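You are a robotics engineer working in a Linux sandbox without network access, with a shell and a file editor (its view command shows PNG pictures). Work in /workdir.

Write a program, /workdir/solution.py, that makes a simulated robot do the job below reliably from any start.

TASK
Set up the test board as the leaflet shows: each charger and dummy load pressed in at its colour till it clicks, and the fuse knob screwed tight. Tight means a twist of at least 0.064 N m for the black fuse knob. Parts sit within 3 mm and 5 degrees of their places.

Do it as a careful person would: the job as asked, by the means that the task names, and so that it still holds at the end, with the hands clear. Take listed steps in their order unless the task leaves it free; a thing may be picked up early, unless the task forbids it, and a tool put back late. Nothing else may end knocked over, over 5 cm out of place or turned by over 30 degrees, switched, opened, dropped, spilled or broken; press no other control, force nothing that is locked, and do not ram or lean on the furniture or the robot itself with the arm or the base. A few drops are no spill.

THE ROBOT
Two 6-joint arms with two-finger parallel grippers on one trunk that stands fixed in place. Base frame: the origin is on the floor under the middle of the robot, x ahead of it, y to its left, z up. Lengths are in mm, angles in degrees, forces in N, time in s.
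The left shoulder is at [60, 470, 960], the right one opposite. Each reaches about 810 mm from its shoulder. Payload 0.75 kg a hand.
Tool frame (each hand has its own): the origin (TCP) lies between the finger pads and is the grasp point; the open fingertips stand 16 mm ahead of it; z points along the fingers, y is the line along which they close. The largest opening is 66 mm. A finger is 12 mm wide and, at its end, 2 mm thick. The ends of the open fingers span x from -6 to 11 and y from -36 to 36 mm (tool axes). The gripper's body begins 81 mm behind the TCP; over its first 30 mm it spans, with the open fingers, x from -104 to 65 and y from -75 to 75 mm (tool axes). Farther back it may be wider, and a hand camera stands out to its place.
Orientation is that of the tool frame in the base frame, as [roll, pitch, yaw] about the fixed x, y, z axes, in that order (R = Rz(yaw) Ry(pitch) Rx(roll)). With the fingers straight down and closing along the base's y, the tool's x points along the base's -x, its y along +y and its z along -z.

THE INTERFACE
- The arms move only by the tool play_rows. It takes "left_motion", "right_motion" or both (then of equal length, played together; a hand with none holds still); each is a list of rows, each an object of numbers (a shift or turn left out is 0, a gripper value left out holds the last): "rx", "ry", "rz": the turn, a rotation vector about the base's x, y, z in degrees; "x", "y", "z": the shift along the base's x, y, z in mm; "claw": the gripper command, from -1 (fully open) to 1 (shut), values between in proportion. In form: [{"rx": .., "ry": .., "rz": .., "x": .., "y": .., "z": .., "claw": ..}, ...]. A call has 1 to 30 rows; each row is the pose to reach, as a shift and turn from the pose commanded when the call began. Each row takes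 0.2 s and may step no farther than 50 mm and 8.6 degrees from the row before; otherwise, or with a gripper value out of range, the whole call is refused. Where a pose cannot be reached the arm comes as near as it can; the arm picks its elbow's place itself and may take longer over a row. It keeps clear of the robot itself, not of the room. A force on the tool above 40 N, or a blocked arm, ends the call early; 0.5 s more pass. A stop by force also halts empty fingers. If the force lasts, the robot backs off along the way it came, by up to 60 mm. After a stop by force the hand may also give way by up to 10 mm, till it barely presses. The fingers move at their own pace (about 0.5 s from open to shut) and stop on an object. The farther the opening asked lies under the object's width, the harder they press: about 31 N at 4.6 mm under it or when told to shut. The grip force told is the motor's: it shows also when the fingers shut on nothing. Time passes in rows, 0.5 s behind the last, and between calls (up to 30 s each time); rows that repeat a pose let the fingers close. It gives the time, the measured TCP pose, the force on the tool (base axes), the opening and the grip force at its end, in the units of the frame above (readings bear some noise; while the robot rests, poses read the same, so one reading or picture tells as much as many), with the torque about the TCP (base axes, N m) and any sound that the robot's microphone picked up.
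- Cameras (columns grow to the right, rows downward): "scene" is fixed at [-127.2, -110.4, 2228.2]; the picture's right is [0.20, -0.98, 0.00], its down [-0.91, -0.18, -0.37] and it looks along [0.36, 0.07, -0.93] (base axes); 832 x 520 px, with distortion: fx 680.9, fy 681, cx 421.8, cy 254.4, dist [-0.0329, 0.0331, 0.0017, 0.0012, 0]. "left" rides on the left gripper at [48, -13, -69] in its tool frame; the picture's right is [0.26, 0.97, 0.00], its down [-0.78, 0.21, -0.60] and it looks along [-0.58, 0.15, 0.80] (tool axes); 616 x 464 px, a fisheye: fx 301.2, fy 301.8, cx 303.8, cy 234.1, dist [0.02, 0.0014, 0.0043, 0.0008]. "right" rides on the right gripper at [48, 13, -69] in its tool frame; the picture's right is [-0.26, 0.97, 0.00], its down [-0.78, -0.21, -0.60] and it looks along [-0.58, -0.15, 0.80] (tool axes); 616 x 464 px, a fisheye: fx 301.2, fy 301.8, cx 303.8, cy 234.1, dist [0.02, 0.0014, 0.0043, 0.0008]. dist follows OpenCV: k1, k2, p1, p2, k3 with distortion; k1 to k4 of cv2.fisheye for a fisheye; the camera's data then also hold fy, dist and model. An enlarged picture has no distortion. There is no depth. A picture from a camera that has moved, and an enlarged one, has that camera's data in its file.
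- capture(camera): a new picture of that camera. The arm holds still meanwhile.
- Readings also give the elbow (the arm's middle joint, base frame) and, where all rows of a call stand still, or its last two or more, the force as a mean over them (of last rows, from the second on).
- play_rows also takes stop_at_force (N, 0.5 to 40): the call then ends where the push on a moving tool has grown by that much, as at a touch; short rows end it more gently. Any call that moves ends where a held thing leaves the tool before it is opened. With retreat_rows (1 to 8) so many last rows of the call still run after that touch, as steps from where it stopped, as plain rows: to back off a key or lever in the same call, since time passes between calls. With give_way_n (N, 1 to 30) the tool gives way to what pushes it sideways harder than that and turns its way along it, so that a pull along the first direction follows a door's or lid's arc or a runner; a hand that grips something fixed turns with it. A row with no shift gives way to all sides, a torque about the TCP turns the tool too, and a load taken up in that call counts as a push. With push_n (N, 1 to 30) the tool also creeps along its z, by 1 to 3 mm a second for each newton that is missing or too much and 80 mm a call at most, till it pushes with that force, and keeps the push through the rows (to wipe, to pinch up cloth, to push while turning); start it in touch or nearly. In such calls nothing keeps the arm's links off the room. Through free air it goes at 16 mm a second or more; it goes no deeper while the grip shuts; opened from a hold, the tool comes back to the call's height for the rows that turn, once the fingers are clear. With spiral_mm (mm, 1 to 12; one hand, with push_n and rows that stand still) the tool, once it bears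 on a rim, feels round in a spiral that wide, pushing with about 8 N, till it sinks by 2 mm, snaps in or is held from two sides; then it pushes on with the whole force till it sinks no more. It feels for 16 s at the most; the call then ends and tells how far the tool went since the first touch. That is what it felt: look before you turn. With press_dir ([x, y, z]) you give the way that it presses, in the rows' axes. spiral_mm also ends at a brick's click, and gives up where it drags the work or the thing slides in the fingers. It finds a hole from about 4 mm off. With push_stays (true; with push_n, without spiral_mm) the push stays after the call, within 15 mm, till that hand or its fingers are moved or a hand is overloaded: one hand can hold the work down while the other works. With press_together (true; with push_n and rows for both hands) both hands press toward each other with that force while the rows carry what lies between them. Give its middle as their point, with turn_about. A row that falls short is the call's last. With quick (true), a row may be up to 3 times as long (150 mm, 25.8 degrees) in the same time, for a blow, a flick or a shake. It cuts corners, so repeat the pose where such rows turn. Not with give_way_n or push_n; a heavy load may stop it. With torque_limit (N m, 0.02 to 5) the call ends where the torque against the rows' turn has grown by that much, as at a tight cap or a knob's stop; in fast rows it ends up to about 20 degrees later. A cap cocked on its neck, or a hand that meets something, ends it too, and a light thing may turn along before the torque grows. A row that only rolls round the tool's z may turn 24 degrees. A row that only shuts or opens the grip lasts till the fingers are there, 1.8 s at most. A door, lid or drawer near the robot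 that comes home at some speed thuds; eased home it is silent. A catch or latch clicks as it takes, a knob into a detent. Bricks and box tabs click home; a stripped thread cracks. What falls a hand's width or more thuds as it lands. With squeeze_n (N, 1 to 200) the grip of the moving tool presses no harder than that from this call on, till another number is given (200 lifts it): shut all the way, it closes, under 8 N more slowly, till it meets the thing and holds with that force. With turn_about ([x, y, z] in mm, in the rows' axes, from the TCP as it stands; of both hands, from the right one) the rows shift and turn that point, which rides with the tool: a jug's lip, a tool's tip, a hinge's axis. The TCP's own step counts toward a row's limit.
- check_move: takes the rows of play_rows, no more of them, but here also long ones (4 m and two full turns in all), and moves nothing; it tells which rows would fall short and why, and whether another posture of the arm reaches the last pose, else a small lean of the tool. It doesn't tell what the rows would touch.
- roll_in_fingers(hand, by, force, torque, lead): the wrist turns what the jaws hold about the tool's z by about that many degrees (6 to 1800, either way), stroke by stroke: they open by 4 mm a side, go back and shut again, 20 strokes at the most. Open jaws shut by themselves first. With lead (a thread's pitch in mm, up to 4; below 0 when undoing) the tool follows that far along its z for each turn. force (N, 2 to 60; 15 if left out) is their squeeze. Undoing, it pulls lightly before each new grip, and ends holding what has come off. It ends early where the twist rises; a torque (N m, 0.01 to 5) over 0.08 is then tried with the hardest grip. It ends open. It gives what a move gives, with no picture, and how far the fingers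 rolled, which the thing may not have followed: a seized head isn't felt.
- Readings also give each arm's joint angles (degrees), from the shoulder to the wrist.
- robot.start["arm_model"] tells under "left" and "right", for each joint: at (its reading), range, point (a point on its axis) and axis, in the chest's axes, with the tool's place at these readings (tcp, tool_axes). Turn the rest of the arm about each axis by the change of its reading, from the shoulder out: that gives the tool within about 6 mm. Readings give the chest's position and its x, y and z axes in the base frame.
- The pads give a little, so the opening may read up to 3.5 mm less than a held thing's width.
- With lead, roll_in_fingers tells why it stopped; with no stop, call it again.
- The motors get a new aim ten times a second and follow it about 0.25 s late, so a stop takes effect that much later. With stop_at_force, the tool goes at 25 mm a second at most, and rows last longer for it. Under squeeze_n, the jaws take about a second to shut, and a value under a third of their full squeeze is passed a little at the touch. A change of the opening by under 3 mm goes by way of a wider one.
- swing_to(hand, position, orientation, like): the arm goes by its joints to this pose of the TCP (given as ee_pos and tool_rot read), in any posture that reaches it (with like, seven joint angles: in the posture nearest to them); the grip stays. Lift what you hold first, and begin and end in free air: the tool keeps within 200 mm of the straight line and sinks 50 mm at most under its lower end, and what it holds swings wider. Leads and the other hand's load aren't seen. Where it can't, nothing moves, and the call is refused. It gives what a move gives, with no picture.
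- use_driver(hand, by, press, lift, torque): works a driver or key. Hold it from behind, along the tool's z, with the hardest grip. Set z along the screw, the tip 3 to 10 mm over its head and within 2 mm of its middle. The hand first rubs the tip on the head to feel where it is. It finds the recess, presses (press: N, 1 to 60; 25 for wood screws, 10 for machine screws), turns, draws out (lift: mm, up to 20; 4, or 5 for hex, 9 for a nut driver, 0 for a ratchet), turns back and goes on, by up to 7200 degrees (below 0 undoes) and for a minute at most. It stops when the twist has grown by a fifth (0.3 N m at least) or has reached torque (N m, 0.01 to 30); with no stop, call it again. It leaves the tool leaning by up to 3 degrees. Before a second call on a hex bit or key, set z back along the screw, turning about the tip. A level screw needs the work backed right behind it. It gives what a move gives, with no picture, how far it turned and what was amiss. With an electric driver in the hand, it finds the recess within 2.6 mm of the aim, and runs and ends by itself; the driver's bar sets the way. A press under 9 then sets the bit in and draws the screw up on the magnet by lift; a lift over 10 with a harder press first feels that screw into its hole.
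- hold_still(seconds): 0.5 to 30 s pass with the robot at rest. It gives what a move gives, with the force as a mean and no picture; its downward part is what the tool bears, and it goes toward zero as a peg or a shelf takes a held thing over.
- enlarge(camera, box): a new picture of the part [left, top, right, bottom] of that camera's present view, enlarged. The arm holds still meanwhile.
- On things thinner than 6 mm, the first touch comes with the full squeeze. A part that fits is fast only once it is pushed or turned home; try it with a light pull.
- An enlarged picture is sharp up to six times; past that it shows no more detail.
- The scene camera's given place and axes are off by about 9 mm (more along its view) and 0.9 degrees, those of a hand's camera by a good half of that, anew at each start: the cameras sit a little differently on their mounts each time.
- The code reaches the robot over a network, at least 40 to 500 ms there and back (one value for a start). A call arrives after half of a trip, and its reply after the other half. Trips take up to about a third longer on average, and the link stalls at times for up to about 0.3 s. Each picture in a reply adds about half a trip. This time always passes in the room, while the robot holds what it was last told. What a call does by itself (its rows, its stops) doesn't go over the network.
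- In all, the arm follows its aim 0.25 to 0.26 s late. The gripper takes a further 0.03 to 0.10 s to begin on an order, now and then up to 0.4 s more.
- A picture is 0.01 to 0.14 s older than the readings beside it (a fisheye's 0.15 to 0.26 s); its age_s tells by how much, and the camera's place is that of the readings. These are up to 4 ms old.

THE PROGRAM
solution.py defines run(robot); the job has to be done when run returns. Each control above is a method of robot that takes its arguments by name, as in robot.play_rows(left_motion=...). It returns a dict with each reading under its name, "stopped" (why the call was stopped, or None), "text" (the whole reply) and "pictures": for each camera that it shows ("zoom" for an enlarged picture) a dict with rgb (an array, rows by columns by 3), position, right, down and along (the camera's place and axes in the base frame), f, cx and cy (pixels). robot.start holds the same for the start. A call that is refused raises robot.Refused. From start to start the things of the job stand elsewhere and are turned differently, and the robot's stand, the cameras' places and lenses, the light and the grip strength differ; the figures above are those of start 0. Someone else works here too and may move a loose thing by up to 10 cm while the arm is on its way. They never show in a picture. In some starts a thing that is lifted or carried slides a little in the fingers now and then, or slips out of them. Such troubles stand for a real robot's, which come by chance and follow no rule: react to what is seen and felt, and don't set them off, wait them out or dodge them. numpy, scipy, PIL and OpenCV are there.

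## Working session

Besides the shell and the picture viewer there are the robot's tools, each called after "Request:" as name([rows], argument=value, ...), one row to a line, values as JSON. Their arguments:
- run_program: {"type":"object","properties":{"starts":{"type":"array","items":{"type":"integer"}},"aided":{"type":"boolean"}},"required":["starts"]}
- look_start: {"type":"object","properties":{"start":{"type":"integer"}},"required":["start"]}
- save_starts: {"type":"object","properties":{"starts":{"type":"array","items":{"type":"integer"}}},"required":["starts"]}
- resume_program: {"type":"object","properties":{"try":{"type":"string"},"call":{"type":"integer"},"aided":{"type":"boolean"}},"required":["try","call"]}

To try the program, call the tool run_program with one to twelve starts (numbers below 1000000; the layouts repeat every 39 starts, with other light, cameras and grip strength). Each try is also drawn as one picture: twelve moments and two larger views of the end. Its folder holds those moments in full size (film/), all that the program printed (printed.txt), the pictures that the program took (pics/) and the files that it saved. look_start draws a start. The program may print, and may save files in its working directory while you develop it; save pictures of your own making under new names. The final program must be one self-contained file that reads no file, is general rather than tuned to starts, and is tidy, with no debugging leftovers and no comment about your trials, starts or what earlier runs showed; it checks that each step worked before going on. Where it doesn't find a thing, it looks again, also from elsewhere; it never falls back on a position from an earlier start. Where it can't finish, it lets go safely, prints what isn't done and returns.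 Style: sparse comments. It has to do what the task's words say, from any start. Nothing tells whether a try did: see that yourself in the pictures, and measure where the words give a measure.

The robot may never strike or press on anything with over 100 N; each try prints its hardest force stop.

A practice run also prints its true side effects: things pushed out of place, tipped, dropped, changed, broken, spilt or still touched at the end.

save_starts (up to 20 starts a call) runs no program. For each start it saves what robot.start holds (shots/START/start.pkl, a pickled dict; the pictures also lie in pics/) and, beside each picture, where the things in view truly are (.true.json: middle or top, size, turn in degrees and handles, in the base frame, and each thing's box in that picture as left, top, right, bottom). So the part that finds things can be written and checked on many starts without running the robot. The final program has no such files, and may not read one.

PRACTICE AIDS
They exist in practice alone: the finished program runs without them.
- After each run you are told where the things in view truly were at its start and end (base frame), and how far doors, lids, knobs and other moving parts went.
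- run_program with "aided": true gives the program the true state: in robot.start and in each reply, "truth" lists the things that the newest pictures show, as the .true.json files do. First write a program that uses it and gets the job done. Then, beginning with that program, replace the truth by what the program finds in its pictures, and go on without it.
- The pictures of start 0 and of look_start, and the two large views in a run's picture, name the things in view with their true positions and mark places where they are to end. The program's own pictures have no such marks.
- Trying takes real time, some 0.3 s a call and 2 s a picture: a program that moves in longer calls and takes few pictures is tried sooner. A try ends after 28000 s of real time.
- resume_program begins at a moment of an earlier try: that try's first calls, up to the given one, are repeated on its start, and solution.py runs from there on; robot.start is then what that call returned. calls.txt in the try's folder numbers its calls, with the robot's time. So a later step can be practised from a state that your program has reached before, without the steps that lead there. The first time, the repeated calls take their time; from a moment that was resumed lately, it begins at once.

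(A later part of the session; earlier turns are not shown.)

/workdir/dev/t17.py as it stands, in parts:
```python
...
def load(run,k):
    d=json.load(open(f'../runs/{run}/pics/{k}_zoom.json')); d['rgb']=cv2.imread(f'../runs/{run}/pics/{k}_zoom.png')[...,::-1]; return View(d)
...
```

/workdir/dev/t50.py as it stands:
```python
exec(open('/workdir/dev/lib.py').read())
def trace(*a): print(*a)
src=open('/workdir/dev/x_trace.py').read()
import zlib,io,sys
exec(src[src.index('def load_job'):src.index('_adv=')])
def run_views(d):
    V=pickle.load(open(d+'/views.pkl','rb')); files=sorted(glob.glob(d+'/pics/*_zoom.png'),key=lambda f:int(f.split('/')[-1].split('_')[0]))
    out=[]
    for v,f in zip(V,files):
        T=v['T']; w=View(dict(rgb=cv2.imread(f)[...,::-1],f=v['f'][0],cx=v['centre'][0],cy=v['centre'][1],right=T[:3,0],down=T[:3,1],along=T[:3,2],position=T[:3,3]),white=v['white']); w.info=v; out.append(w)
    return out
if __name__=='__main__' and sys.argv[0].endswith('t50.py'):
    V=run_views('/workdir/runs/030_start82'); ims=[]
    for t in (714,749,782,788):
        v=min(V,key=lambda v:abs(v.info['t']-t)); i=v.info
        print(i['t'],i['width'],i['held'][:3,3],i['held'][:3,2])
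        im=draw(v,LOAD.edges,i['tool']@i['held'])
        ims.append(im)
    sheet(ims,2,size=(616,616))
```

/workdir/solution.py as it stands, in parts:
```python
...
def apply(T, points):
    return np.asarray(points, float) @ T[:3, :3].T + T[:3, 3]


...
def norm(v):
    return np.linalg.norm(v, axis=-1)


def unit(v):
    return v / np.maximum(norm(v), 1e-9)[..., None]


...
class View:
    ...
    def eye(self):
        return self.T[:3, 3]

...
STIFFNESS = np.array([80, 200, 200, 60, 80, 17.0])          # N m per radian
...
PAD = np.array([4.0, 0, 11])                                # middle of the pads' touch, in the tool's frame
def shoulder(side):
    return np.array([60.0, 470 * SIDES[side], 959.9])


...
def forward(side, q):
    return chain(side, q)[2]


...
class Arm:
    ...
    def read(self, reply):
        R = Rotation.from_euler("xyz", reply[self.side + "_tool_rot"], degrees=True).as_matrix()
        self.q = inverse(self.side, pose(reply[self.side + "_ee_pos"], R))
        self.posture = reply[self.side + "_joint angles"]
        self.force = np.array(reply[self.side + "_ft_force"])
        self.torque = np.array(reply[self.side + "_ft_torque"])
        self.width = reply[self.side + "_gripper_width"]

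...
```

```bash
cd /workdir/dev; cat src/c_arm.py; cat x_trace.py; cat t119.py; ls ../runs | tail -20
```

```text
# ---------------------------------------------------------------- arms

UPPER, FORE, HAND = np.array([60.0, 0, 300]), 300.0, 199.7
JOINT_LOW = np.array([-170, -95, 24, -160, 14, -168.0])
JOINT_HIGH = np.array([170, 69, 151, 160, 118, 168.0])
SHOULDER_END = 69.8
FRICTION = np.array([0.22, 0.65, 0.42, 0.13, 0.1, 0.28])     # lag of a moving joint, degrees
SAG = np.array([0, -1.0, -0.55, 0, 0, 0])
STIFFNESS = np.array([80, 200, 200, 60, 80, 17.0])          # N m per radian
PACE = np.array([0.21, 0.21, 0.21, 0.15, 0.15, 0.13])        # rows per degree
PARKED = np.array([0.0, -40, 122, 0, 98, 0])
OPEN = 66.0
ZOOM_FIELD = np.array([255.0, 195])                         # how far from a picture's centre zooms reach
PAD = np.array([4.0, 0, 11])                                # middle of the pads' touch, in the tool's frame


def shoulder(side):
    return np.array([60.0, 470 * SIDES[side], 959.9])


def spin(axis, angle):
    """Rotation matrices about y (axis 1) or z (axis 2) for any array of angles."""
    angle = np.radians(angle)
    i, j = (2, 0) if axis == 1 else (0, 1)
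    R = np.zeros(np.shape(angle) + (3, 3))
    R[..., axis, axis] = 1
    R[..., i, i] = R[..., j, j] = np.cos(angle)
    R[..., j, i], R[..., i, j] = np.sin(angle), -np.sin(angle)
    return R


def chain(side, q):
    """Elbow, wrist and tool pose for joint angles (last axis)."""
    q = np.moveaxis(np.asarray(q, float), -1, 0)
    waist = spin(2, q[0])
    elbow = shoulder(side) + waist @ spin(1, q[1]) @ UPPER
    fore = waist @ spin(1, q[1] + q[2])
    wrist = elbow + FORE * fore[..., 2]
    T = np.zeros(q.shape[1:] + (4, 4))
    T[..., :3, :3] = fore @ spin(2, q[3]) @ spin(1, q[4]) @ spin(2, q[5])
    T[..., :3, 3], T[..., 3, 3] = wrist + HAND * T[..., :3, 2], 1
    return elbow, wrist, T


def forward(side, q):
    return chain(side, q)[2]


def inverse(side, T):
    """Joint angles (elbow up, wrist bent forward) for tool poses; a stretched elbow where out of reach."""
    w = T[..., :3, 3] - HAND * T[..., :3, 2] - shoulder(side)
    a, d, lean = norm(UPPER), norm(w), np.degrees(np.arctan2(UPPER[0], UPPER[2]))
    bend = np.arccos(np.clip((d ** 2 - a ** 2 - FORE ** 2) / (2 * a * FORE), -1, 1))
    upper = np.arctan2(norm(w[..., :2]), w[..., 2]) - np.arctan2(FORE * np.sin(bend), a + FORE * np.cos(bend))
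    q = [heading(w), np.degrees(upper) - lean, np.degrees(bend) + lean]
    M = np.swapaxes(spin(2, q[0]) @ spin(1, q[1] + q[2]), -1, -2) @ T[..., :3, :3]
    q += [heading(M[..., :, 2]), np.degrees(np.arccos(np.clip(M[..., 2, 2], -1, 1))),
          np.degrees(np.arctan2(M[..., 2, 1], -M[..., 2, 0]))]
    return np.stack(q, -1)


def tool_axes(yaw, tilt=0.0, roll=0.0):
    """Fingers down, leaning by tilt toward the heading yaw, then rolled about their own axis."""
    return spin(2, yaw) @ spin(1, 180 - np.asarray(tilt, float)) @ spin(2, roll)


# Sections of a finger (z, then the extent in x and in y) and boxes around the rest of the hand, in the tool's frame.
FINGER = np.array([(16.5, -1, 11, 0, 2.5), (-33, -18, 18, 3, 20), (-48, -26, 30, 5, 27), (-81, -25, 26, 6, 29)])
HAND_BOXES = [((-26, -79, -104), (26, 79, -77)), ((36, -28, -94), (70, 28, -62)), ((-105, -26, -151), (-30, 26, -95)),
              ((-40, -45, -170), (45, 45, -104)), ((-38, -38, -240), (38, 38, -170))]


def shell(low, high, step):
    """Points on the surface of a box."""
    points = np.array(list(itertools.product(*(np.linspace(a, b, int(np.ceil((b - a) / step)) + 1) for a, b in zip(low, high)))))
    return points[np.any(np.isclose(points, low) | np.isclose(points, high), 1)]


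def finger_points():
    points = []
    for z in np.r_[16.5:-20:-4, -26:-82:-7.5]:
        x0, x1, y0, y1 = (np.interp(-z, -FINGER[:, 0], column) for column in FINGER.T[1:])
        points.append(np.insert(shell((x0, y0), (x1, y1), 6 if z > -20 else 13), 2, z, 1))
    return np.vstack(points)


FINGER_POINTS = finger_points()
BODY_POINTS = np.vstack([shell(low, high, 18 if high[2] > -80 else 28) for low, high in HAND_BOXES])


def hand_points(width):
    finger = FINGER_POINTS + Y * width / 2
    return np.vstack([finger, finger * (1, -1, 1), BODY_POINTS])


class Arm:
    """One arm, with what has been learned about its base, joint offsets, camera mount and friction."""

    def __init__(self, robot, side):
        self.robot, self.side = robot, side
        self.offset, self.mount, self.stand = np.zeros(6), np.eye(4), np.eye(4)
        self.sag, self.friction = SAG.copy(), FRICTION.copy()
        self.white, self.clicks, self.adrift = None, 0, True
        self.part, self.held, self.span, self.tries = None, None, 0.0, 0
        self.read(robot.start)
        self.command = self.q.copy()
        self.lens = robot.start["pictures"][side]
        self.camera_place = inv(forward(side, self.q)) @ View(self.lens).T

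    def read(self, reply):
        R = Rotation.from_euler("xyz", reply[self.side + "_tool_rot"], degrees=True).as_matrix()
        self.q = inverse(self.side, pose(reply[self.side + "_ee_pos"], R))
        self.posture = reply[self.side + "_joint angles"]
        self.force = np.array(reply[self.side + "_ft_force"])
        self.torque = np.array(reply[self.side + "_ft_torque"])
        self.width = reply[self.side + "_gripper_width"]

    def call(self, control, **arguments):
        try:
            reply = control(**arguments)
        except self.robot.Refused as refusal:
            raise Trouble("the robot refused: " + str(refusal)) from refusal
        if self.side + "_ee_pos" in reply:
            self.read(reply)
        heard = " ".join(row for row in reply["text"].splitlines() if row.startswith("heard"))
        self.clicks += heard.count("snap") - heard.count("pop")
        return reply

    def tool_at(self, q):
        return self.stand @ forward(self.side, q + self.offset)

    @property
    def tool(self):
        return self.tool_at(self.q)

    @property
    def camera(self):
        return self.camera_place @ self.mount

    def joints(self, T):
        return inverse(self.side, inv(self.stand) @ T) - self.offset

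    def jacobian(self, q, point):
        """Millimetres of a point that rides on the tool, and degrees of turn, per degree of each joint."""
        moves = self.tool_at(q + 1e-3 * np.eye(6)) @ inv(self.tool_at(q))
        return np.array([np.r_[apply(M, point) - point, rotvec(M[:3, :3])] for M in moves]).T / 1e-3

    def slack(self, T):
        """Roughly in degrees, how far tool poses keep from the limits of joints and reach, from the trunk and from the shelf."""
        q = self.joints(T)
        reach = norm(T[..., :3, 3] - HAND * T[..., :3, 2] - shoulder(self.side))
        elbow = SIDES[self.side] * norm(UPPER) * np.sin(np.radians(q[..., 1] + 11.3)) * np.sin(np.radians(q[..., 0]))
        limits = [np.minimum(q - JOINT_LOW, JOINT_HIGH - q).min(-1), (603 - reach) / 2, (T[..., 0, 3] - 240) / 2, (95 - elbow) / 3]
        return np.min(limits, 0)

    def play(self, commands, width=None, **options):
        """Plays joint commands as rows, with one opening for all or one for each; returns why the robot stopped, if it did."""
        path, last = [], self.command
        for q, opening in zip(commands, np.broadcast_to(width, len(commands))):
            probes = forward(self.side, np.linspace(last, q, 5))
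            rows = 4 * (np.array([gap(*probes[k:k + 2]) for k in range(4)]) / (46, 8)).max()
            rows = abs(q[5] - last[5]) / 22 if np.array_equal(q[:5], last[:5]) else max(rows, np.abs(q - last).max() / 9)
            path += [(step, opening) for step in np.linspace(last, q, int(rows) + 2)[1:]]
            last = q
        for k in range(0, len(path), 30):
            start, rows = forward(self.side, self.command), []
            for q, opening in path[k:k + 30]:
                T = forward(self.side, q)
                values = np.r_[T[:3, 3] - start[:3, 3], rotvec(T[:3, :3] @ start[:3, :3].T)]
                rows.append(dict(zip(("x", "y", "z", "rx", "ry", "rz"), values.round(4).tolist())))
                if opening is not None:
                    rows[-1]["claw"] = float(np.clip(1 - 2 * opening / OPEN, -1, 1))
            reply = self.call(self.robot.play_rows, **{self.side + "_motion": rows}, **options)
            stopped = reply["stopped"] or next((name for name in reply if "out of reach" in name), None)
            if stopped:
                trace('SHORT', [row for row in reply["text"].splitlines() if "out of reach" in row])
                self.command, self.adrift = self.q + self.lead(self.q), True
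                return stopped
            self.command = q
        return None

    def anchor(self):
        """Makes the robot's commanded pose a known one, which it isn't at the start or after a stop."""
        command = self.q + self.lead(self.q)
        T = forward(self.side, command)
        angles = Rotation.from_matrix(T[:3, :3]).as_euler("xyz", degrees=True)
        self.call(self.robot.swing_to, hand=self.side, position=T[:3, 3].tolist(), orientation=angles.tolist(), like=list(self.posture))
        self.command, self.adrift = command, False

    def lead(self, q, way=0):
        """How far the command must be ahead of joints that move that way; the shoulder's grows with its load."""
        out = norm((chain(self.side, q)[1] - shoulder(self.side))[:2]) / 400 - 1
        return self.sag + way * self.friction + np.array([0, 0.68, 0, 0, 0, 0]) * out * (0.55 * way - 1)

    def follow(self, path, learn=True, width=None, **options):
        """Moves along joint positions, leading each joint by its sag and friction."""
        commands, start, last, way = [], self.q, self.q, np.zeros(6)
        for q in path:
            way = np.where(np.abs(q - last) > 0.02, np.sign(q - last), way)
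            commands.append(q + self.lead(q, way))
            last = q
        stopped = self.play(commands + commands[-1:], width, **options)
        if learn and not self.adrift:
            error = np.clip(self.command - self.q - self.lead(self.q, way), -1, 1) * np.abs(way)
            self.sag = np.clip(self.sag + (0.45 if np.abs(self.q - start).max() > 4 else 0.25) * error, SAG - 1.1, SAG + 1.1)
            self.friction = np.clip(self.friction + 0.07 * error * way, 0.5 * FRICTION, 1.7 * FRICTION)
        return stopped

    def straight(self, T, step=20.0, start=None):
        """Joint positions along the straight line to a pose."""
        start = self.tool if start is None else start
        distance, angle = gap(start, T)
        turn = rotvec(T[:3, :3] @ start[:3, :3].T)
        parts = np.linspace(0, 1, int(max(distance / step, angle / (0.3 * step))) + 2)[1:]
        return self.joints(np.array([pose(start[:3, 3] + t * (T[:3, 3] - start[:3, 3]), rot(t * turn) @ start[:3, :3])
                                     for t in parts]))

    def move(self, T, step=20.0, **options):
        path = self.straight(T, step)
        if np.abs(np.diff(np.vstack([self.q, path]), axis=0)).max() > 40 or path[:, 2].min() < 13:
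            raise Trouble("the arm cannot follow that line")
        self.go(path, **options)

    def lift(self, **options):
        """Raises the hand straight up, slowly at first."""
        self.go(self.joints(np.array([shifted(self.tool, Z * rise) for rise in (4, 9, 15, 22, 30, 42, 55)])), **options)

    def go(self, path, **options):
        stopped = self.follow(path, **options)
        if stopped:
            raise Trouble("the arm was stopped: " + stopped)

    def settle(self, T, point=PAD, within=(1.0, 1.5), angle=1.5, tries=8, glide=Z):
        """Corrects in small steps, each with few joints, till the tool's point is where the pose puts it.

        within gives the tolerances across the direction glide and in height."""
        weights = np.diag(1 / np.r_[within[0], within, [angle] * 3])
        weights[:2, 2] = -glide[:2] / glide[2] / within[0]
        for attempt in range(tries + 1):
            now = self.tool
            miss = weights @ np.r_[apply(T, point) - apply(now, point), rotvec(T[:3, :3] @ now[:3, :3].T)]
            worst = max(norm(miss[:2]), abs(miss[2]), norm(miss[3:]))
            if worst < 1 + 0.06 * attempt or attempt == tries:
                return worst
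            J = weights @ self.jacobian(self.q, apply(now, point))
            options = []
            for used in itertools.product((0, 1), repeat=6):
                step = np.linalg.lstsq(J * used, miss, rcond=None)[0]
                options.append((norm(miss - J @ step) ** 2 + 0.1 ** 2 * ((J * used) ** 2).sum(), step))
            self.go([self.q + min(options[1:], key=lambda option: option[0])[1]])

    def strain(self, force, point, q=None):
        """How far the joints' commands must lead for a point of the tool to push with that force."""
        slopes = self.jacobian(self.q if q is None else q, point)[:3]
        return np.degrees(np.degrees(slopes).T @ force / 1000 / STIFFNESS)

    def grip(self, width, **options):
        self.play([self.command] * 2, width, **options)

    def relax(self):
        """Takes the strain out of the joints, but for a light push down."""
        easy = self.q + self.lead(self.q) + self.strain(-Z * 3, apply(self.tool, PAD))
        self.play(list(np.linspace(self.command, easy, int(np.abs(easy - self.command).max() / 1.5) + 2)[1:]) + [easy] * 2)

    def let_go(self, opening):
        self.relax()
        self.grip(opening)
        self.lift()

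    def outline(self, width):
        """Points on the hand and on what it holds, in the tool's frame."""
        points = hand_points(width)
        return points if self.part is None else np.vstack([points, apply(self.held, self.part.kind.shell)])

    def mask_hand(self, view, tool, width, grow):
        for sign in (-1, 1):
            finger = (FINGER_POINTS + Y * width / 2) * (1, sign, 1)
            for piece in (finger[finger[:, 2] > -34], finger[finger[:, 2] < -33]):
                view.hide(apply(tool, piece), grow)

    def sight(self, tools, points, width=OPEN):
        """The share of the points that the camera would see from each of the tool poses."""
        view = View(self.lens, self.camera)
        self.mask_hand(view, np.eye(4), width, 3)
        if self.part is not None:
            view.hide(apply(self.held, self.part.kind.hull))
        pixels = view.project((points - tools[:, None, :3, 3]) @ tools[:, :3, :3])
        return (view.free(pixels) & np.all(np.abs(pixels - view.centre) < ZOOM_FIELD, -1)).mean(1)

    def look(self, points):
        """An enlarged picture around the points."""
        whole = View(self.lens, self.tool @ self.camera)
        pixels = np.clip(whole.project(points), whole.centre - ZOOM_FIELD, whole.centre + ZOOM_FIELD)
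        half = np.clip(np.ptp(pixels, axis=0).max() / 2, 50, ZOOM_FIELD)
        slack = ZOOM_FIELD - half
        middle = np.clip((pixels.min(0) + pixels.max(0)) / 2, whole.centre - slack, whole.centre + slack)
        box = [int(v) for v in np.r_[middle - half, middle + half]]
        view = View(self.call(self.robot.enlarge, camera=self.side, box=box)["pictures"]["zoom"], white=self.white)
        view.arm, view.q, view.width, view.told = self, self.q, self.width, inv(forward(self.side, self.q)) @ view.T
        self.place(view)
        return view

    def place(self, view):
        """Gives a view its camera's place as it is known now, and hides the fingers in it."""
        tool = self.tool_at(view.q)
        view.T, view.hidden = tool @ view.told @ self.mount, np.zeros_like(view.hidden)
        self.mask_hand(view, tool, view.width, 4)

import os
np.set_printoptions(precision=2,suppress=True,linewidth=250)
_log=open('trace.txt','w')
def _f(v):
    if isinstance(v,(float,np.floating)): return f'{v:.2f}'
    if isinstance(v,tuple): return '('+' '.join(map(_f,v))+')'
    return ' '.join(str(v).split())
def trace(*a): print(_calls[0],*map(_f,a),file=_log,flush=True)
_calls=[0]; _read=Arm.read
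def _r(self,reply):
    _calls[0]=round(reply['time_s'])
    if reply.get('stopped'): trace('STOP',reply['stopped'])
    _read(self,reply)
Arm.read=_r
_call=Arm.call
def _c(self,control,**k):
    reply=_call(self,control,**k); h=[r for r in reply['text'].splitlines() if r.startswith('heard')]
    if h: trace('SOUND',h)
    return reply
Arm.call=_c
_rec=Job.recover
def _rc(self):
    import sys; trace('TROUBLE',sys.exc_info()[1]); _rec(self)
Job.recover=_rc

import pickle,zlib,time as _time
_t0=_time.time(); _n=[0]
def _dump(job,name):
    robots=[a.robot for a in job.arms]; keep=[a.lens for a in job.arms]
    for a in job.arms: a.robot=None; a.lens={**a.lens,'rgb':np.zeros((464,616,3),np.uint8)}
    def plain(o): return o
    class P(pickle.Pickler):
        def persistent_id(self,o):
            if isinstance(o,Kind): return 'K'+o.name
            if isinstance(o,type) and o.__name__ in('Job','Arm','Bench','Part','View','Grasps'): return 'C'+o.__name__
    import io; b=io.BytesIO(); P(b).dump(job); open(name,'wb').write(zlib.compress(b.getvalue(),1))
    for a,r,k in zip(job.arms,robots,keep): a.robot=r; a.lens=k
def load_job(name):
    import io
    class U(pickle.Unpickler):
        def persistent_load(self,p): return globals()[p[1:].upper() if p[0]=='K' else p[1:]]
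    return U(io.BytesIO(zlib.decompress(open(name,'rb').read()))).load()
_adv=Job.advance
def _a(self,parts):
    _dump(self,f'job{_calls[0]}.pkl'); trace('--- advance wall',round(_time.time()-_t0),'cpu',round(_time.process_time())); return _adv(self,parts)
Job.advance=_a
_look=Arm.look; _views=[]
def _l(self,points):
    v=_look(self,points); P=self.part
    _views.append(dict(t=_calls[0],side=self.side,q=self.q,width=self.width,T=v.T,f=v.f,centre=v.centre,white=self.white,tool=self.tool,told=v.told,held=self.held,part=P and P.name)); pickle.dump(_views,open('views.pkl','wb')); return v
Arm.look=_l

_play=Arm.play; _plays=[]
def _p(self,commands,width=None,**k):
    import sys
    rec=dict(side=self.side,q0=self.q.copy(),c0=self.command.copy(),cs=np.array(commands),sag=self.sag.copy(),fr=self.friction.copy(),who=[sys._getframe(i).f_code.co_name for i in range(1,5)],held=self.part and self.part.name)
    out=_play(self,commands,width,**k); rec.update(t=_calls[0],q=self.q.copy(),stop=out,force=self.force,torque=self.torque,joints=_last[0][self.side+'_joint angles'] if _last[0] else None); _plays.append(rec)
    if len(_plays)%10==0: pickle.dump(_plays,open('plays.pkl','wb'))
    return out
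Arm.play=_p
_last=[None]; _r2=Arm.read
def _r3(self,reply):
    _last[0]=reply if self.side+'_joint angles' in reply else None; _r2(self,reply)
Arm.read=_r3
exec(open('/workdir/dev/t71.py').read().split("if sys.argv[0]")[0])
from multiprocessing import Pool
trace=lambda *a:None
def one(d):
    ts=sorted(int(f.split('job')[-1][:-4]) for f in glob.glob(d+'/job*.pkl')); home=job_at(d,ts[0]).bench.board; job=job_at(d,ts[-1]); b=job.bench; b.home=home
    for p in b.parts: p.done,p.held,p.T=True,False,b.board@p.seat
    for a in job.arms: a.part=None
    out=[d[-3:],np.round(gap(b.board,home))]; t=time.time()
    for k in range(8):
        if not b.displaced(): out.append('HOME'); break
        tow=Homing(b,job.arms).way_home(job.random)
        if tow is None: out.append('none'); continue
        room=Relief(b.heights([tow.part]),(1,2,3,4,6,8),2.5).room((b.board@tow.hold)[None],hand_points(46))
        b.set_board(board_pose(place_of(tow.goal)+job.random.normal(0,(4,4,2)))); out.append('%s %s t%.0f r%d n%d %s'%(tow.part.colour,tow.arm.side[0],np.degrees(np.arccos(-tow.hold[2,2])),room[0],len(tow.route),np.round(gap(b.board,home))))
    return out+['%.0fs'%(time.time()-t)]
with Pool(2) as P:
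    for o in P.imap(one,sorted(glob.glob('/workdir/runs/04[6789]*')+glob.glob('/workdir/runs/050*'))): print(*o,sep=' | ')
049_start299
049_start302
049_start307
049_start311
050_start319
050_start332
050_start334
050_start335
050_start336
050_start337
050_start339
050_start340
051_start316
051_start320
051_start326
051_start330
051_start333
051_start338
051_start341
051_start344
```

```bash
cd /workdir; for d in runs/051_start316 runs/051_start338; do echo == $d; grep -E " (tow|haul|expected|found|pressed|two-step) " $d/trace.txt | awk '/ tow /{f=1} f' | grep -vE " pressed " | tail -70 | cut -c1-170; done
```

```text
== runs/051_start316
1087 found [ 388.32 -155.28 68.11] (294.26 53.11)
1087 two-step 124.66
1087 two-step 64.02
1087 two-step 50.76
1087 two-step 49.96
1087 tow 10.54 white charger right 16 [ 345.48 -235.06 795. ] [409.28 -19.29 795. ] -0.83
1112 haul [ 392.39 -143.47 67.72] [-0.7 -2.51 -0. ] [-0. -0. -3.] [ 3.51 -0.81 -3.08 -0.82 -2.36 -0.1 ] 35.00
1114 haul [ 397.2 -130.75 67.39] [ 7.02 25.38 -0. ] [-0.45 -0.72 -3. ] [ 0.16 -1.01 -0.53 -0.22 0.18 -0.08] 35.00
1125 expected [ 397.2 -130.75 67.39]
1129 found [ 396.69 -132.09 67.22] (273.66 52.22)
1129 two-step 121.26
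1129 two-step 79.23
1129 two-step 44.92
1129 tow 8.62 red charger right 17 [ 329.39 -266.52 795. ] [331.07 -26.64 795. ] -0.83
1152 haul [ 398.24 -122.9 66.38] [-0.34 -0.23 -0. ] [-0. -0. -3.] [ 4.18 -0.6 -2.85 -0.73 -2.47 0.96] 35.00
1154 haul [ 399.45 -116.28 65.77] [-0.86 32.63 -0. ] [-0.16 -0.08 -3. ] [ 0.07 -0.9 -0.29 -0.1 0.31 0.18] 35.00
1165 expected [ 399.45 -116.28 65.77]
1169 found [ 399.76 -117.88 65.58] (263.11 50.58)
1169 two-step 104.27
1169 two-step 47.69
1169 tow 7.58 white charger right 13 [ 353.45 -195.7 795. ] [406.68 -23.75 795. ] -0.83
1193 haul [ 403.72 -109.04 65.44] [-0.81 0.59 -0. ] [-0. -0. -3.] [ 3.25 -0.59 -3.3 -0.75 -2.28 0.25] 35.00
1195 haul [ 407.03 -101.19 65.23] [ 8.07 30.41 -0. ] [-0.24 0.09 -3. ] [-0.08 -1.09 -0.22 -0.39 0.06 0.19] 35.00
1205 expected [ 407.03 -101.19 65.23]
1209 found [ 406.92 -102.18 64.88] (248.67 49.88)
1209 two-step 104.96
1209 two-step 51.95
1209 two-step 51.44
1209 tow 9.53 red charger right 12 [ 334.19 -233.75 795. ] [352.74 -69.79 795. ] -0.83
1235 haul [409.17 -95.84 64.58] [-0.44 3.21 -0. ] [-0. -0. -3.] [ 3.68 -0.26 -3.72 -0.39 -2.29 0.2 ] 35.20
1237 haul [409.51 -93.76 64.36] [ 4.06 37.45 -0. ] [ 0.02 0.86 -3. ] [-0.1 -0.96 -0.25 -0.13 0.07 0.01] 35.20
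1247 expected [409.51 -93.76 64.36]
1252 found [409.04 -94.71 64.37] (243.05 49.37)
1252 two-step 44.79
1252 tow 10.46 red charger right 12 [ 335.13 -225.62 795. ] [372.55 -64.92 795. ] -0.91
1278 haul [411.92 -87.26 64.06] [ 0.09 1.89 -0. ] [-0. -0. -3.] [ 3.43 -0.63 -2.61 3.22 -1.98 0.27] 34.80
1280 haul [416.94 -75.36 63.67] [ 4.67 26.61 -0. ] [ 0.15 0.61 -3. ] [ 0.05 -1.23 -0.29 0.07 0.15 0.13] 34.80
1290 expected [416.94 -75.36 63.67]
1295 found [416.91 -76.68 63.46] (227.53 48.46)
1295 two-step 74.01
1295 two-step 70.97
1295 two-step 41.19
1295 tow 7.80 white charger right 12 [ 367.76 -152.73 795. ] [389.55 10.82 795. ] -0.83
1327 haul [419.77 -68.36 62.94] [-0.84 1.14 -0. ] [-0. -0. -3.] [ 4.08 -0.6 -2. 3.68 -2.3 0.26] 35.20
1329 haul [423.05 -59.6 62.44] [ 1.9 30.54 -0. ] [-0.13 0.27 -3. ] [ 0.11 -1.11 -0.65 0.12 0.27 0.1 ] 35.20
1340 expected [423.05 -59.6 62.44]
1344 found [421.84 -60.95 62.5 ] (216.33 47.50)
1344 two-step 106.62
1344 two-step 49.28
1344 two-step 41.78
1344 tow 9.25 white charger right 10 [ 371.41 -136.17 795. ] [411.2 -7.16 795. ] -0.83
1366 haul [424.2 -55.72 62.31] [0.84 4.16 0. ] [-0. -0. -3.] [-0.06 -1.07 -0.42 -0.09 0.14 -0.06] 35.00
1376 expected [424.2 -55.72 62.31]
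1380 found [423.07 -57.18 62.28] (213.70 47.28)
1380 two-step 51.01
1380 two-step 46.43
1380 two-step 45.44
1380 two-step 43.57
1380 tow 8.40 white charger right 9 [ 372.35 -132.2 795. ] [412.54 -19.55 795. ] -0.83
1404 haul [425.68 -49.49 61.73] [ 0.12 1.61 -0. ] [-0. -0. -3.] [-0.1 -1.11 -0.55 -0.18 0.14 -0.04] 34.80
1415 expected [425.68 -49.49 61.73]
1419 found [425.49 -50.55 61.88] (208.93 46.88)
1419 two-step 56.07
1419 two-step 23.78
1419 tow 6.44 green charger left 7 [459.1 33.54 795. ] [539.26 -7.37 795. ] -0.83
1449 haul [433.87 -54.16 58.85] [-3.85 0.95 -0. ] [-0. -0. -3.] [ 3.11 -0.87 -1.61 1.3 -1.28 -0.66] 34.80
1452 haul [461.55 -64.58 49.45] [-5.35 -1.14 -0. ] [-1.32 0.92 -3. ] [ 4.47 -0.84 -1.31 0.48 -1.48 0.56] 34.80
1456 haul [481.44 -75.04 42.31] [-2. -0.32 -0. ] [-2.74 1.56 -3. ] [ 4.17 -0.63 -1.59 1.03 -1.53 0.2 ] 34.80
1466 expected [481.44 -75.04 42.31]
1476 found [479.24 -72.53 43.26] (171.87 28.26)
== runs/051_start338
199 haul [540.5 90.93 33.91] [ 0.99 -0.54 -0. ] [ 1.68 -1.48 -3. ] [-3.97 -1.03 1.51 -1.45 1.04 -0.3 ] 34.80
202 haul [516.27 100.97 27.38] [ 0.43 -0.73 -0. ] [ 1.99 -1.79 -3. ] [-4.27 -0.93 1.73 -1.75 1.15 0.3 ] 34.80
205 haul [490.04 110.95 21.3 ] [-0.02 -0.69 -0. ] [ 2.18 -2.08 -3. ] [-4.24 -0.82 1.73 -1.67 1.75 0.31] 35.10
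208 haul [466.3 119.88 16.41] [ 0.92 -1.96 -0. ] [ 2.24 -2.31 -3. ] [-4.28 -0.6 1.59 -0.88 1.81 -0.63] 35.10
218 expected [466.3 119.88 16.41]
222 found [469.47 116.22 15.32] (130.70 35.10)
222 tow 89.01 red charger right 27 [322.16 86.23 795. ] [ 359.77 -301.62 795. ] -0.91
246 haul [466.26 109.42 17.21] [ 1.06 1.71 -0. ] [-0. -0. -3.] [ 0.47 -0.51 1.94 -0.36 1.82 -0.36] 35.30
250 haul [462.34 85.95 23.97] [ 3.13 0.66 -0. ] [ 0.4 0.82 -3. ] [-1.63 -0.35 1.22 -1.3 2. -0.14] 35.30
253 haul [460.74 63.32 30.34] [ 1.57 -1.48 -0. ] [ 1.09 1.44 -3. ] [-2.43 -0.64 1.84 -1.38 1.74 -0.52] 35.30
256 haul [457.31 38.97 36.37] [ 1.76 -1.42 -0. ] [ 1.26 1.06 -3. ] [-2.84 -0.47 1.71 -2.13 1.96 -0.14] 35.30
259 haul [453.7 10.75 42.69] [-0.47 2.07 -0. ] [ 1.51 0.74 -3. ] [-3. -0.22 1.48 -2.19 1.84 0.04] 35.30
262 haul [447.71 -19.72 48.24] [ 0.62 1.58 -0. ] [ 1.59 1.4 -3. ] [-3.31 -0.3 1.44 -2.58 1.53 0.22] 35.40
265 haul [441.7 -48.95 52.81] [ 2.24 -2.25 -0. ] [ 1.9 1.99 -3. ] [-4.2 -0.33 1.2 -3.06 1.68 0.32] 35.50
268 haul [437.93 -79.9 57.57] [-0.19 -0.83 -0. ] [ 2.35 1.44 -3. ] [-4.47 -0.61 1.5 -3.12 0.95 0.23] 35.80
271 haul [ 432.68 -111.38 61.37] [ 1.35 -2.67 -0. ] [ 2.23 1.16 -3. ] [-5.05 -0.44 1.06 -3.47 1.2 0.19] 35.80
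274 haul [ 428.76 -145.27 65.25] [ 0.21 -0.62 -0. ] [ 2.48 0.42 -3. ] [-5.19 -0.44 0.97 -3.57 0.69 0.11] 35.80
276 haul [ 426.98 -164.06 67.3 ] [-0.09 -3.04 -0. ] [ 2.51 0.24 -3. ] [-5.49 -0.52 0.9 -4.09 0.79 0.6 ] 35.80
286 expected [ 426.98 -164.06 67.3 ]
290 found [ 419.41 -156.65 69.83] (281.03 19.41)
290 tow 15.65 red charger right 4 [ 358.31 -294.01 795. ] [ 318.22 -314.45 795. ] -1.00
305 haul [ 411.13 -165.2 68.43] [ 2.71 2.47 -0. ] [-0. -0. -3.] [-0.95 0.19 2.28 -1.05 2.3 0.39] 35.20
307 haul [ 390.34 -184.68 65.14] [ 0.01 2.13 -0. ] [ 0.96 0.84 -3. ] [-0.23 0.3 2.42 -0.92 2.4 0.6 ] 35.60
317 expected [ 390.34 -184.68 65.14]
320 found [ 394.34 -182.38 64.77] (316.73 14.34)
968 two-step 18.65
968 tow 8.52 red charger right 15 [ 321.75 -313.94 795. ] [ 332.68 -104.23 795. ] -0.91
990 haul [ 396.87 -177.57 64.58] [-1.19 4.8 -0. ] [-0. -0. -3.] [ 4.33 -0.23 -2.38 4.24 -1.6 0.14] 34.90
992 haul [ 399.72 -168.81 64.07] [-0.63 30.56 -0. ] [-0.23 1.61 -3. ] [-0.01 -0.92 -0.56 0.22 0.22 -0.02] 35.00
1002 expected [ 399.72 -168.81 64.07]
1007 found [ 397.52 -170.51 63.93] (305.47 13.51)
1031 tow 21.67 red charger right 22 [ 323.86 -301.15 795. ] [482.55 -66.5 795. ] -0.83
1044 haul [ 401.26 -165.05 63.8 ] [ 0.6 3.67 -0. ] [-0. -0. -3.] [ 0.01 -0.62 -0.55 -0.11 0.15 0.09] 35.30
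1054 expected [ 401.26 -165.05 63.8 ]
1059 found [ 400.54 -166.52 63.66] (300.48 13.24)
1059 tow 11.64 red charger right 28 [ 325.01 -296.51 795. ] [509.53 -84.8 795. ] -0.75
1073 haul [ 402.72 -154.98 62.4 ] [ 0.14 -3.24 0. ] [-0. -0. -3.] [ 3.82 -0.53 -3.05 -1.98 -2.18 1.08] 35.40
1075 haul [ 403.93 -151.4 62.16] [-2.69 36.05 0. ] [-0.03 -0.89 -3. ] [ 0.05 -0.67 -0.59 -0.14 0.04 0.22] 35.40
1085 expected [ 403.93 -151.4 62.16]
1090 found [ 403.51 -152.71 62.16] (287.96 11.73)
1090 tow 12.37 red charger right 24 [ 324.61 -280.67 795. ] [470.96 -53.67 795. ] -0.83
1107 haul [ 405.05 -147.77 61.78] [-0.7 4.54 -0. ] [-0. -0. -3.] [ 0.09 -0.64 -0.69 -0.02 0.13 0.01] 35.00
1117 expected [ 405.05 -147.77 61.78]
1122 found [ 404.24 -148.76 61.73] (284.49 11.31)
1122 tow 16.85 red charger right 21 [ 324.39 -276.13 795. ] [472.7 -53.7 795. ] -0.91
1138 haul [ 406.89 -141.73 61.31] [-1.08 2.35 -0. ] [-0. -0. -3.] [ 0.09 -0.67 -0.51 -0.22 -0.01 0.35] 35.20
1148 expected [ 406.89 -141.73 61.31]
1152 found [ 406.86 -143.55 61.21] (278.84 10.79)
1152 tow 20.04 red charger right 20 [ 325.85 -270.19 795. ] [472.79 -67.11 795. ] -0.83
1168 haul [ 410.64 -132.37 60.34] [-0.87 -2.47 -0. ] [-0. -0. -3.] [ 3.21 -0.63 -3.31 -0.93 -2.4 0.44] 35.60
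1170 haul [ 412.22 -128.11 60.04] [ 2.59 35.15 -0. ] [-0.48 -0.71 -3. ] [-0.09 -0.76 -0.53 -0.25 0.09 0.26] 35.60
1180 expected [ 412.22 -128.11 60.04]
1184 found [ 411.53 -129.35 59.75] (265.14 9.33)
1184 tow 11.24 red charger right 22 [ 327.32 -253.89 795. ] [472.83 -38.93 795. ] -0.83
1200 haul [ 414.62 -120.92 59.1 ] [0.26 0.41 0. ] [-0. -0. -3.] [ 0.16 -0.63 -0.71 -0.15 0.15 0.01] 35.20
1211 expected [ 414.62 -120.92 59.1 ]
1216 found [ 414.74 -122.39 59.16] (257.84 8.74)
1216 tow 8.15 red charger right 22 [ 329.26 -246.05 795. ] [478.01 -47.81 795. ] -0.83
1233 haul [ 417.42 -115.99 58.75] [-0.32 2.88 -0. ] [-0. -0. -3.] [ 0.03 -0.74 -0.73 -0.11 0.17 -0.11] 35.20
1243 expected [ 417.42 -115.99 58.75]
1248 found [ 416.48 -117.3 58.73] (252.94 8.31)
1248 tow 11.66 red charger right 26 [ 330.07 -240.32 795. ] [523.18 -85.26 795. ] -0.91
1263 haul [ 419.04 -110.63 58.21] [-0.55 2.5 -0. ] [-0. -0. -3.] [ 0.07 -0.76 -0.7 -0.1 0.23 -0.11] 35.20
1273 expected [ 419.04 -110.63 58.21]
1277 found [ 418.21 -111.76 58.19] (247.74 7.76)
1277 tow 9.12 red charger right 20 [ 330.64 -233.95 795. ] [482.81 -51.55 795. ] -0.83
1294 haul [ 422.77 -100.72 57.36] [-0.16 -2.67 -0. ] [-0. -0. -3.] [ 2.76 -0.56 -3.48 -1.36 -2.18 0.44] 35.20
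1295 haul [424.43 -96.72 57.05] [ 9.99 33.98 -0. ] [-0.22 -0.75 -3. ] [ 0.01 -0.86 -0.61 0.01 0.09 -0.32] 35.20
1305 expected [424.43 -96.72 57.05]
1310 found [424.56 -98.17 57. ] (233.61 6.58)
```

```bash
cd /workdir/dev; cp final_051.py ../solution.py; cat > t120.py <<'E'
exec(open('/workdir/dev/t71.py').read().split("if sys.argv[0]")[0])
import pickle
for d in sorted(glob.glob('/workdir/runs/051*')):
    P=pickle.load(open(d+'/plays.pkl','rb')); print(d)
    for r in P:
        if 'haul' in r['who'][:1]:
            q=r['q']; side=r['side']; T=forward(side,q); pad=apply(T,PAD)
            J=np.array([ (apply(forward(side,q+1e-3*e),PAD)-pad)/1e-3 for e in np.eye(6)]).T
            A=np.degrees(np.degrees(J).T/1000/STIFFNESS[:,None])
            lag=r['cs'][-1]-q-r['sag']
            f=np.linalg.lstsq(A[:5],lag[:5],rcond=None)[0]
            rad=unit((pad-shoulder(side))*(1,1,0))
            print(r['t'],side[0],'r%.0f'%norm((pad-shoulder(side))[:2]),'tilt%.0f'%np.degrees(np.arccos(-T[2,2])),'rows',len(r['cs']),'read',r['force'].round(0),'|%.0f|'%norm(r['force']),'cmd',f.round(0) if not r['stop'] else '','radial %.0f'%(f@rad) if not r['stop'] else '',r['stop'] or '')
E
python3 t120.py > o1.txt; grep -c . o1.txt; awk '/start316/,/start330/' o1.txt | cut -c1-170
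```

```text
218
/workdir/runs/051_start316
193 r r615 tilt26 rows 6 read [26. 20.  2.] |33| cmd [-16. -10.  -2.] radial -18 
196 r r574 tilt26 rows 12 read [21. 17.  1.] |27| cmd [-16. -12.  -1.] radial -19 
199 r r532 tilt25 rows 11 read [22. 20.  1.] |30| cmd [-13. -12.  -1.] radial -18 
202 r r490 tilt25 rows 11 read [20. 18.  2.] |27| cmd [-13. -13.  -2.] radial -18 
206 r r448 tilt25 rows 11 read [20. 18. -0.] |27| cmd [-12. -13.  -2.] radial -18 
209 r r410 tilt24 rows 11 read [17. 19. -1.] |26| cmd [-11. -13.  -2.] radial -17 
211 r r393 tilt24 rows 6 read [18. 18.  0.] |26| cmd [-11. -13.  -3.] radial -17 
308 l r678 tilt31 rows 8 read [ 26. -14.   3.] |29| cmd [-17.   5.  -0.] radial -15 
311 l r638 tilt32 rows 11 read [ 21. -12.   2.] |25| cmd [-17.   7.   1.] radial -17 
314 l r600 tilt34 rows 11 read [ 18. -14.   3.] |23| cmd [-17.  11.   2.] radial -19 
316 l r591 tilt34 rows 7 read [20. -5.  2.] |21| cmd [-21.   6.   3.] radial -18 
355 r r379 tilt1 rows 7 read [ 8. 26.  2.] |27| cmd [ -3. -20.  -3.] radial -16 
358 r r350 tilt1 rows 11 read [ 7. 24.  4.] |25| cmd [ -1. -20.  -4.] radial -14 
361 r r324 tilt1 rows 11 read [ 6. 26.  3.] |26| cmd [  0. -20.  -6.] radial -12 
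364 r r309 tilt1 rows 8 read [ 6. 21. -0.] |22| cmd [  0. -20.  -5.] radial -11 
1071 r r364 tilt32 rows 7 read [-10. -26.   4.] |28| cmd [ 7. 21. -5.] radial 19 
1073 r r370 tilt31 rows 11 read [0. 4. 2.] |5| cmd   stopped in row 5 (right hand): the force on the tool passed its limit at 40 N (the readings are from after the stop);
1112 r r380 tilt32 rows 7 read [-10. -30.   4.] |31| cmd [ 5. 20. -5.] radial 17 
1114 r r393 tilt31 rows 11 read [0. 4. 0.] |4| cmd   stopped in row 6 (right hand): the force on the tool passed its limit at 40 N (the readings are from after the stop);
1152 r r343 tilt32 rows 7 read [ -7. -30.   6.] |31| cmd [ 2. 22. -5.] radial 16 
1154 r r348 tilt32 rows 11 read [0. 4. 2.] |4| cmd   stopped in row 6 (right hand): the force on the tool passed its limit at 40 N (the readings are from after the stop);
1193 r r412 tilt32 rows 7 read [-13. -31.   7.] |34| cmd [ 5. 20. -4.] radial 17 
1195 r r420 tilt32 rows 11 read [2. 6. 1.] |7| cmd   stopped in row 5 (right hand): the force on the tool passed its limit at 40 N (the readings are from after the stop);
1235 r r367 tilt32 rows 7 read [-11. -33.   9.] |36| cmd [ 3. 22. -6.] radial 17 
1237 r r368 tilt32 rows 11 read [0. 4. 2.] |4| cmd   stopped in row 4 (right hand): the force on the tool passed its limit at 40 N (the readings are from after the stop);
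1278 r r385 tilt24 rows 7 read [-15. -27.   7.] |32| cmd [ 7. 24. -7.] radial 22 
1280 r r396 tilt24 rows 11 read [2. 2. 1.] |3| cmd   stopped in row 7 (right hand): the force on the tool passed its limit at 40 N (the readings are from after the stop);
1327 r r459 tilt35 rows 7 read [-14. -29.   8.] |33| cmd [ 6. 25. -6.] radial 22 
1329 r r467 tilt35 rows 11 read [7. 5. 0.] |9| cmd   stopped in row 5 (right hand): the force on the tool passed its limit at 40 N (the readings are from after the stop);
1366 r r463 tilt32 rows 7 read [-1.  2.  3.] |4| cmd   stopped in row 7 (right hand): the force on the tool passed its limit at 40 N (the readings are from after the stop
1404 r r469 tilt32 rows 7 read [2. 5. 1.] |6| cmd   stopped in row 7 (right hand): the force on the tool passed its limit at 40 N (the readings are from after the stop); 
1449 l r597 tilt34 rows 6 read [-22.  14.   4.] |26| cmd [14. -4. -3.] radial 12 
1452 l r636 tilt33 rows 12 read [-26.  14.   5.] |30| cmd [14. -1. -3.] radial 11 
1456 l r668 tilt32 rows 10 read [-28.  16.   4.] |32| cmd [14. -2. -3.] radial 11 
/workdir/runs/051_start320
224 l r598 tilt32 rows 7 read [ 18. -24.   2.] |30| cmd [-4. 16. -2.] radial -14 
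227 l r568 tilt32 rows 12 read [ 18. -21.   1.] |28| cmd [-5. 15. -1.] radial -14 
230 l r539 tilt32 rows 11 read [ 17. -18.   0.] |24| cmd [-6. 13. -1.] radial -12 
233 l r522 tilt33 rows 7 read [ 19. -16.   0.] |25| cmd [-8. 12. -1.] radial -13 
309 r r683 tilt41 rows 7 read [ 3. 26.  3.] |27| cmd [  0. -21.   1.] radial -19 
312 r r646 tilt41 rows 11 read [ 4. 24.  1.] |24| cmd [ -2. -21.   1.] radial -20 
316 r r610 tilt41 rows 12 read [ 2. 24.  3.] |24| cmd [ -1. -22.   2.] radial -21 
319 r r575 tilt41 rows 11 read [ 4. 22.  3.] |22| cmd [ -3. -20.  -0.] radial -19 
322 r r539 tilt40 rows 11 read [ 8. 25.  2.] |26| cmd [ -5. -21.  -0.] radial -21 
324 r r517 tilt40 rows 8 read [ 8. 26.  1.] |27| cmd [ -6. -22.   1.] radial -22 
1062 r r531 tilt55 rows 6 read [ -3. -17.   1.] |17| cmd [ 3. 17.  0.] radial 16 
1066 r r565 tilt55 rows 12 read [ 2.  6. -3.] |7| cmd   stopped in row 12 (right hand): the force on the tool passed its limit at 40 N (the readings are from after the st
1121 r r575 tilt54 rows 6 read [-19. -26.   6.] |33| cmd [12. 20. -4.] radial 23 
1124 r r615 tilt54 rows 11 read [-19. -26.   6.] |33| cmd [14. 22. -6.] radial 26 
1127 r r654 tilt54 rows 11 read [-15. -19.   6.] |25| cmd [15. 19. -5.] radial 23 
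1130 r r694 tilt54 rows 11 read [-20. -26.   8.] |33| cmd [17. 22. -6.] radial 27 
1133 r r727 tilt55 rows 9 read [-20. -24.   8.] |32| cmd [17. 20. -7.] radial 26 
1173 l r549 tilt33 rows 7 read [32. -4.  2.] |33| cmd [-18.  -0.  -4.] radial -15 
1176 l r510 tilt33 rows 11 read [29. -1.  2.] |29| cmd [-19.  -3.  -4.] radial -15 
1179 l r519 tilt33 rows 12 read [ 7. -3.  1.] |7| cmd   stopped in row 7 (left hand): the arm was blocked; the commanded pose is now the measured one
1210 l r524 tilt33 rows 8 read [-6. 18.  4.] |20| cmd [ -1. -17.  -5.] radial 8 
1213 l r548 tilt33 rows 11 read [-12.  20.   3.] |24| cmd [  1. -15.  -4.] radial 10 
1216 l r574 tilt33 rows 11 read [-17.  24.   4.] |29| cmd [  3. -16.  -4.] radial 12 
1220 l r601 tilt33 rows 12 read [-22.  28.   6.] |37| cmd [  3. -16.  -3.] radial 13 
/workdir/runs/051_start326
171 l r640 tilt32 rows 8 read [26. -7.  2.] |27| cmd [-16.   0.  -0.] radial -14 
174 l r604 tilt34 rows 11 read [23. -7.  2.] |25| cmd [-17.   2.   1.] radial -15 
176 l r583 tilt34 rows 8 read [24. -5.  2.] |24| cmd [-17.  -1.   1.] radial -12 
300 r r585 tilt12 rows 8 read [23.  6.  2.] |24| cmd [-18.   1.   1.] radial -13 
303 r r558 tilt12 rows 11 read [25. 10.  4.] |27| cmd [-17.  -1.  -0.] radial -13 
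306 r r536 tilt13 rows 11 read [28. 13.  2.] |31| cmd [-20.  -4.   1.] radial -16 
308 r r520 tilt12 rows 8 read [18. 12.  0.] |21| cmd [-15.  -6.  -0.] radial -14 
312 r r523 tilt15 rows 14 read [-0. 16.  1.] |16| cmd [ 6. -7.  1.] radial -1 
315 r r523 tilt13 rows 19 read [1. 1. 2.] |3| cmd   stopped in row 12 (right hand): the arm was blocked; the commanded pose is now the measured one
389 l r561 tilt9 rows 7 read [21. -6.  3.] |22| cmd [-15.   1.  -0.] radial -12 
392 l r524 tilt10 rows 11 read [ 22. -10.   3.] |24| cmd [-13.   2.  -2.] radial -10 
396 l r495 tilt11 rows 13 read [23. -4.  2.] |24| cmd [-16.  -3.   0.] radial -8 
398 l r469 tilt12 rows 11 read [21. -5.  0.] |22| cmd [-16.  -1.   1.] radial -10 
401 l r445 tilt13 rows 11 read [20. -7.  0.] |21| cmd [-16.   2.   0.] radial -11 
403 l r434 tilt13 rows 7 read [ 22. -12.   0.] |25| cmd [-18.   6.   2.] radial -15 
437 r r504 tilt1 rows 7 read [-23. -13.   1.] |26| cmd [13.  1. -1.] radial 9 
439 r r530 tilt1 rows 9 read [-26. -14.   2.] |30| cmd [13. -0. -2.] radial 8 
442 r r527 tilt1 rows 12 read [-5. -6. -2.] |8| cmd   stopped in row 11 (right hand): the arm was blocked; the commanded pose is now the measured one
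1044 r r513 tilt34 rows 7 read [-13. -26.   9.] |31| cmd [ 7. 20. -8.] radial 19 
1047 r r553 tilt34 rows 11 read [-13. -26.   7.] |30| cmd [ 6. 18. -6.] radial 16 
1050 r r576 tilt34 rows 8 read [-12. -25.   4.] |28| cmd [ 5. 20. -7.] radial 17 
1084 l r447 tilt37 rows 7 read [-25.  16.   5.] |30| cmd [21. -8. -4.] radial 19 
1087 l r475 tilt36 rows 11 read [-28.  16.  12.] |35| cmd [ 24. -11.  -7.] radial 24 
1090 l r506 tilt36 rows 11 read [-26.  18.   5.] |32| cmd [ 20. -10.  -4.] radial 22 
1093 l r542 tilt35 rows 12 read [-21.  18.   4.] |28| cmd [ 16. -11.  -3.] radial 19 
1096 l r574 tilt34 rows 12 read [-25.  22.   7.] |34| cmd [ 18. -15.  -6.] radial 23 
1098 l r592 tilt33 rows 11 read [ 4. -5.  3.] |7| cmd   stopped in row 8 (left hand): the force on the tool passed its limit at 40 N (the readings are from after the stop
1139 l r596 tilt35 rows 6 read [-23.  14.   4.] |27| cmd [15. -7. -4.] radial 16 
1141 l r608 tilt34 rows 11 read [-3.  2.  2.] |4| cmd   stopped in row 6 (left hand): the force on the tool passed its limit at 40 N (the readings are from after the stop
1188 l r613 tilt34 rows 6 read [-26.  20.   4.] |33| cmd [13. -7. -3.] radial 14 
1190 l r650 tilt32 rows 11 read [-25.  16.   4.] |30| cmd [13. -6. -4.] radial 14 
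1193 l r651 tilt32 rows 10 read [ 7. -9.  2.] |12| cmd   stopped in row 9 (left hand): the arm was blocked; the commanded pose is now the measured one
/workdir/runs/051_start330
```

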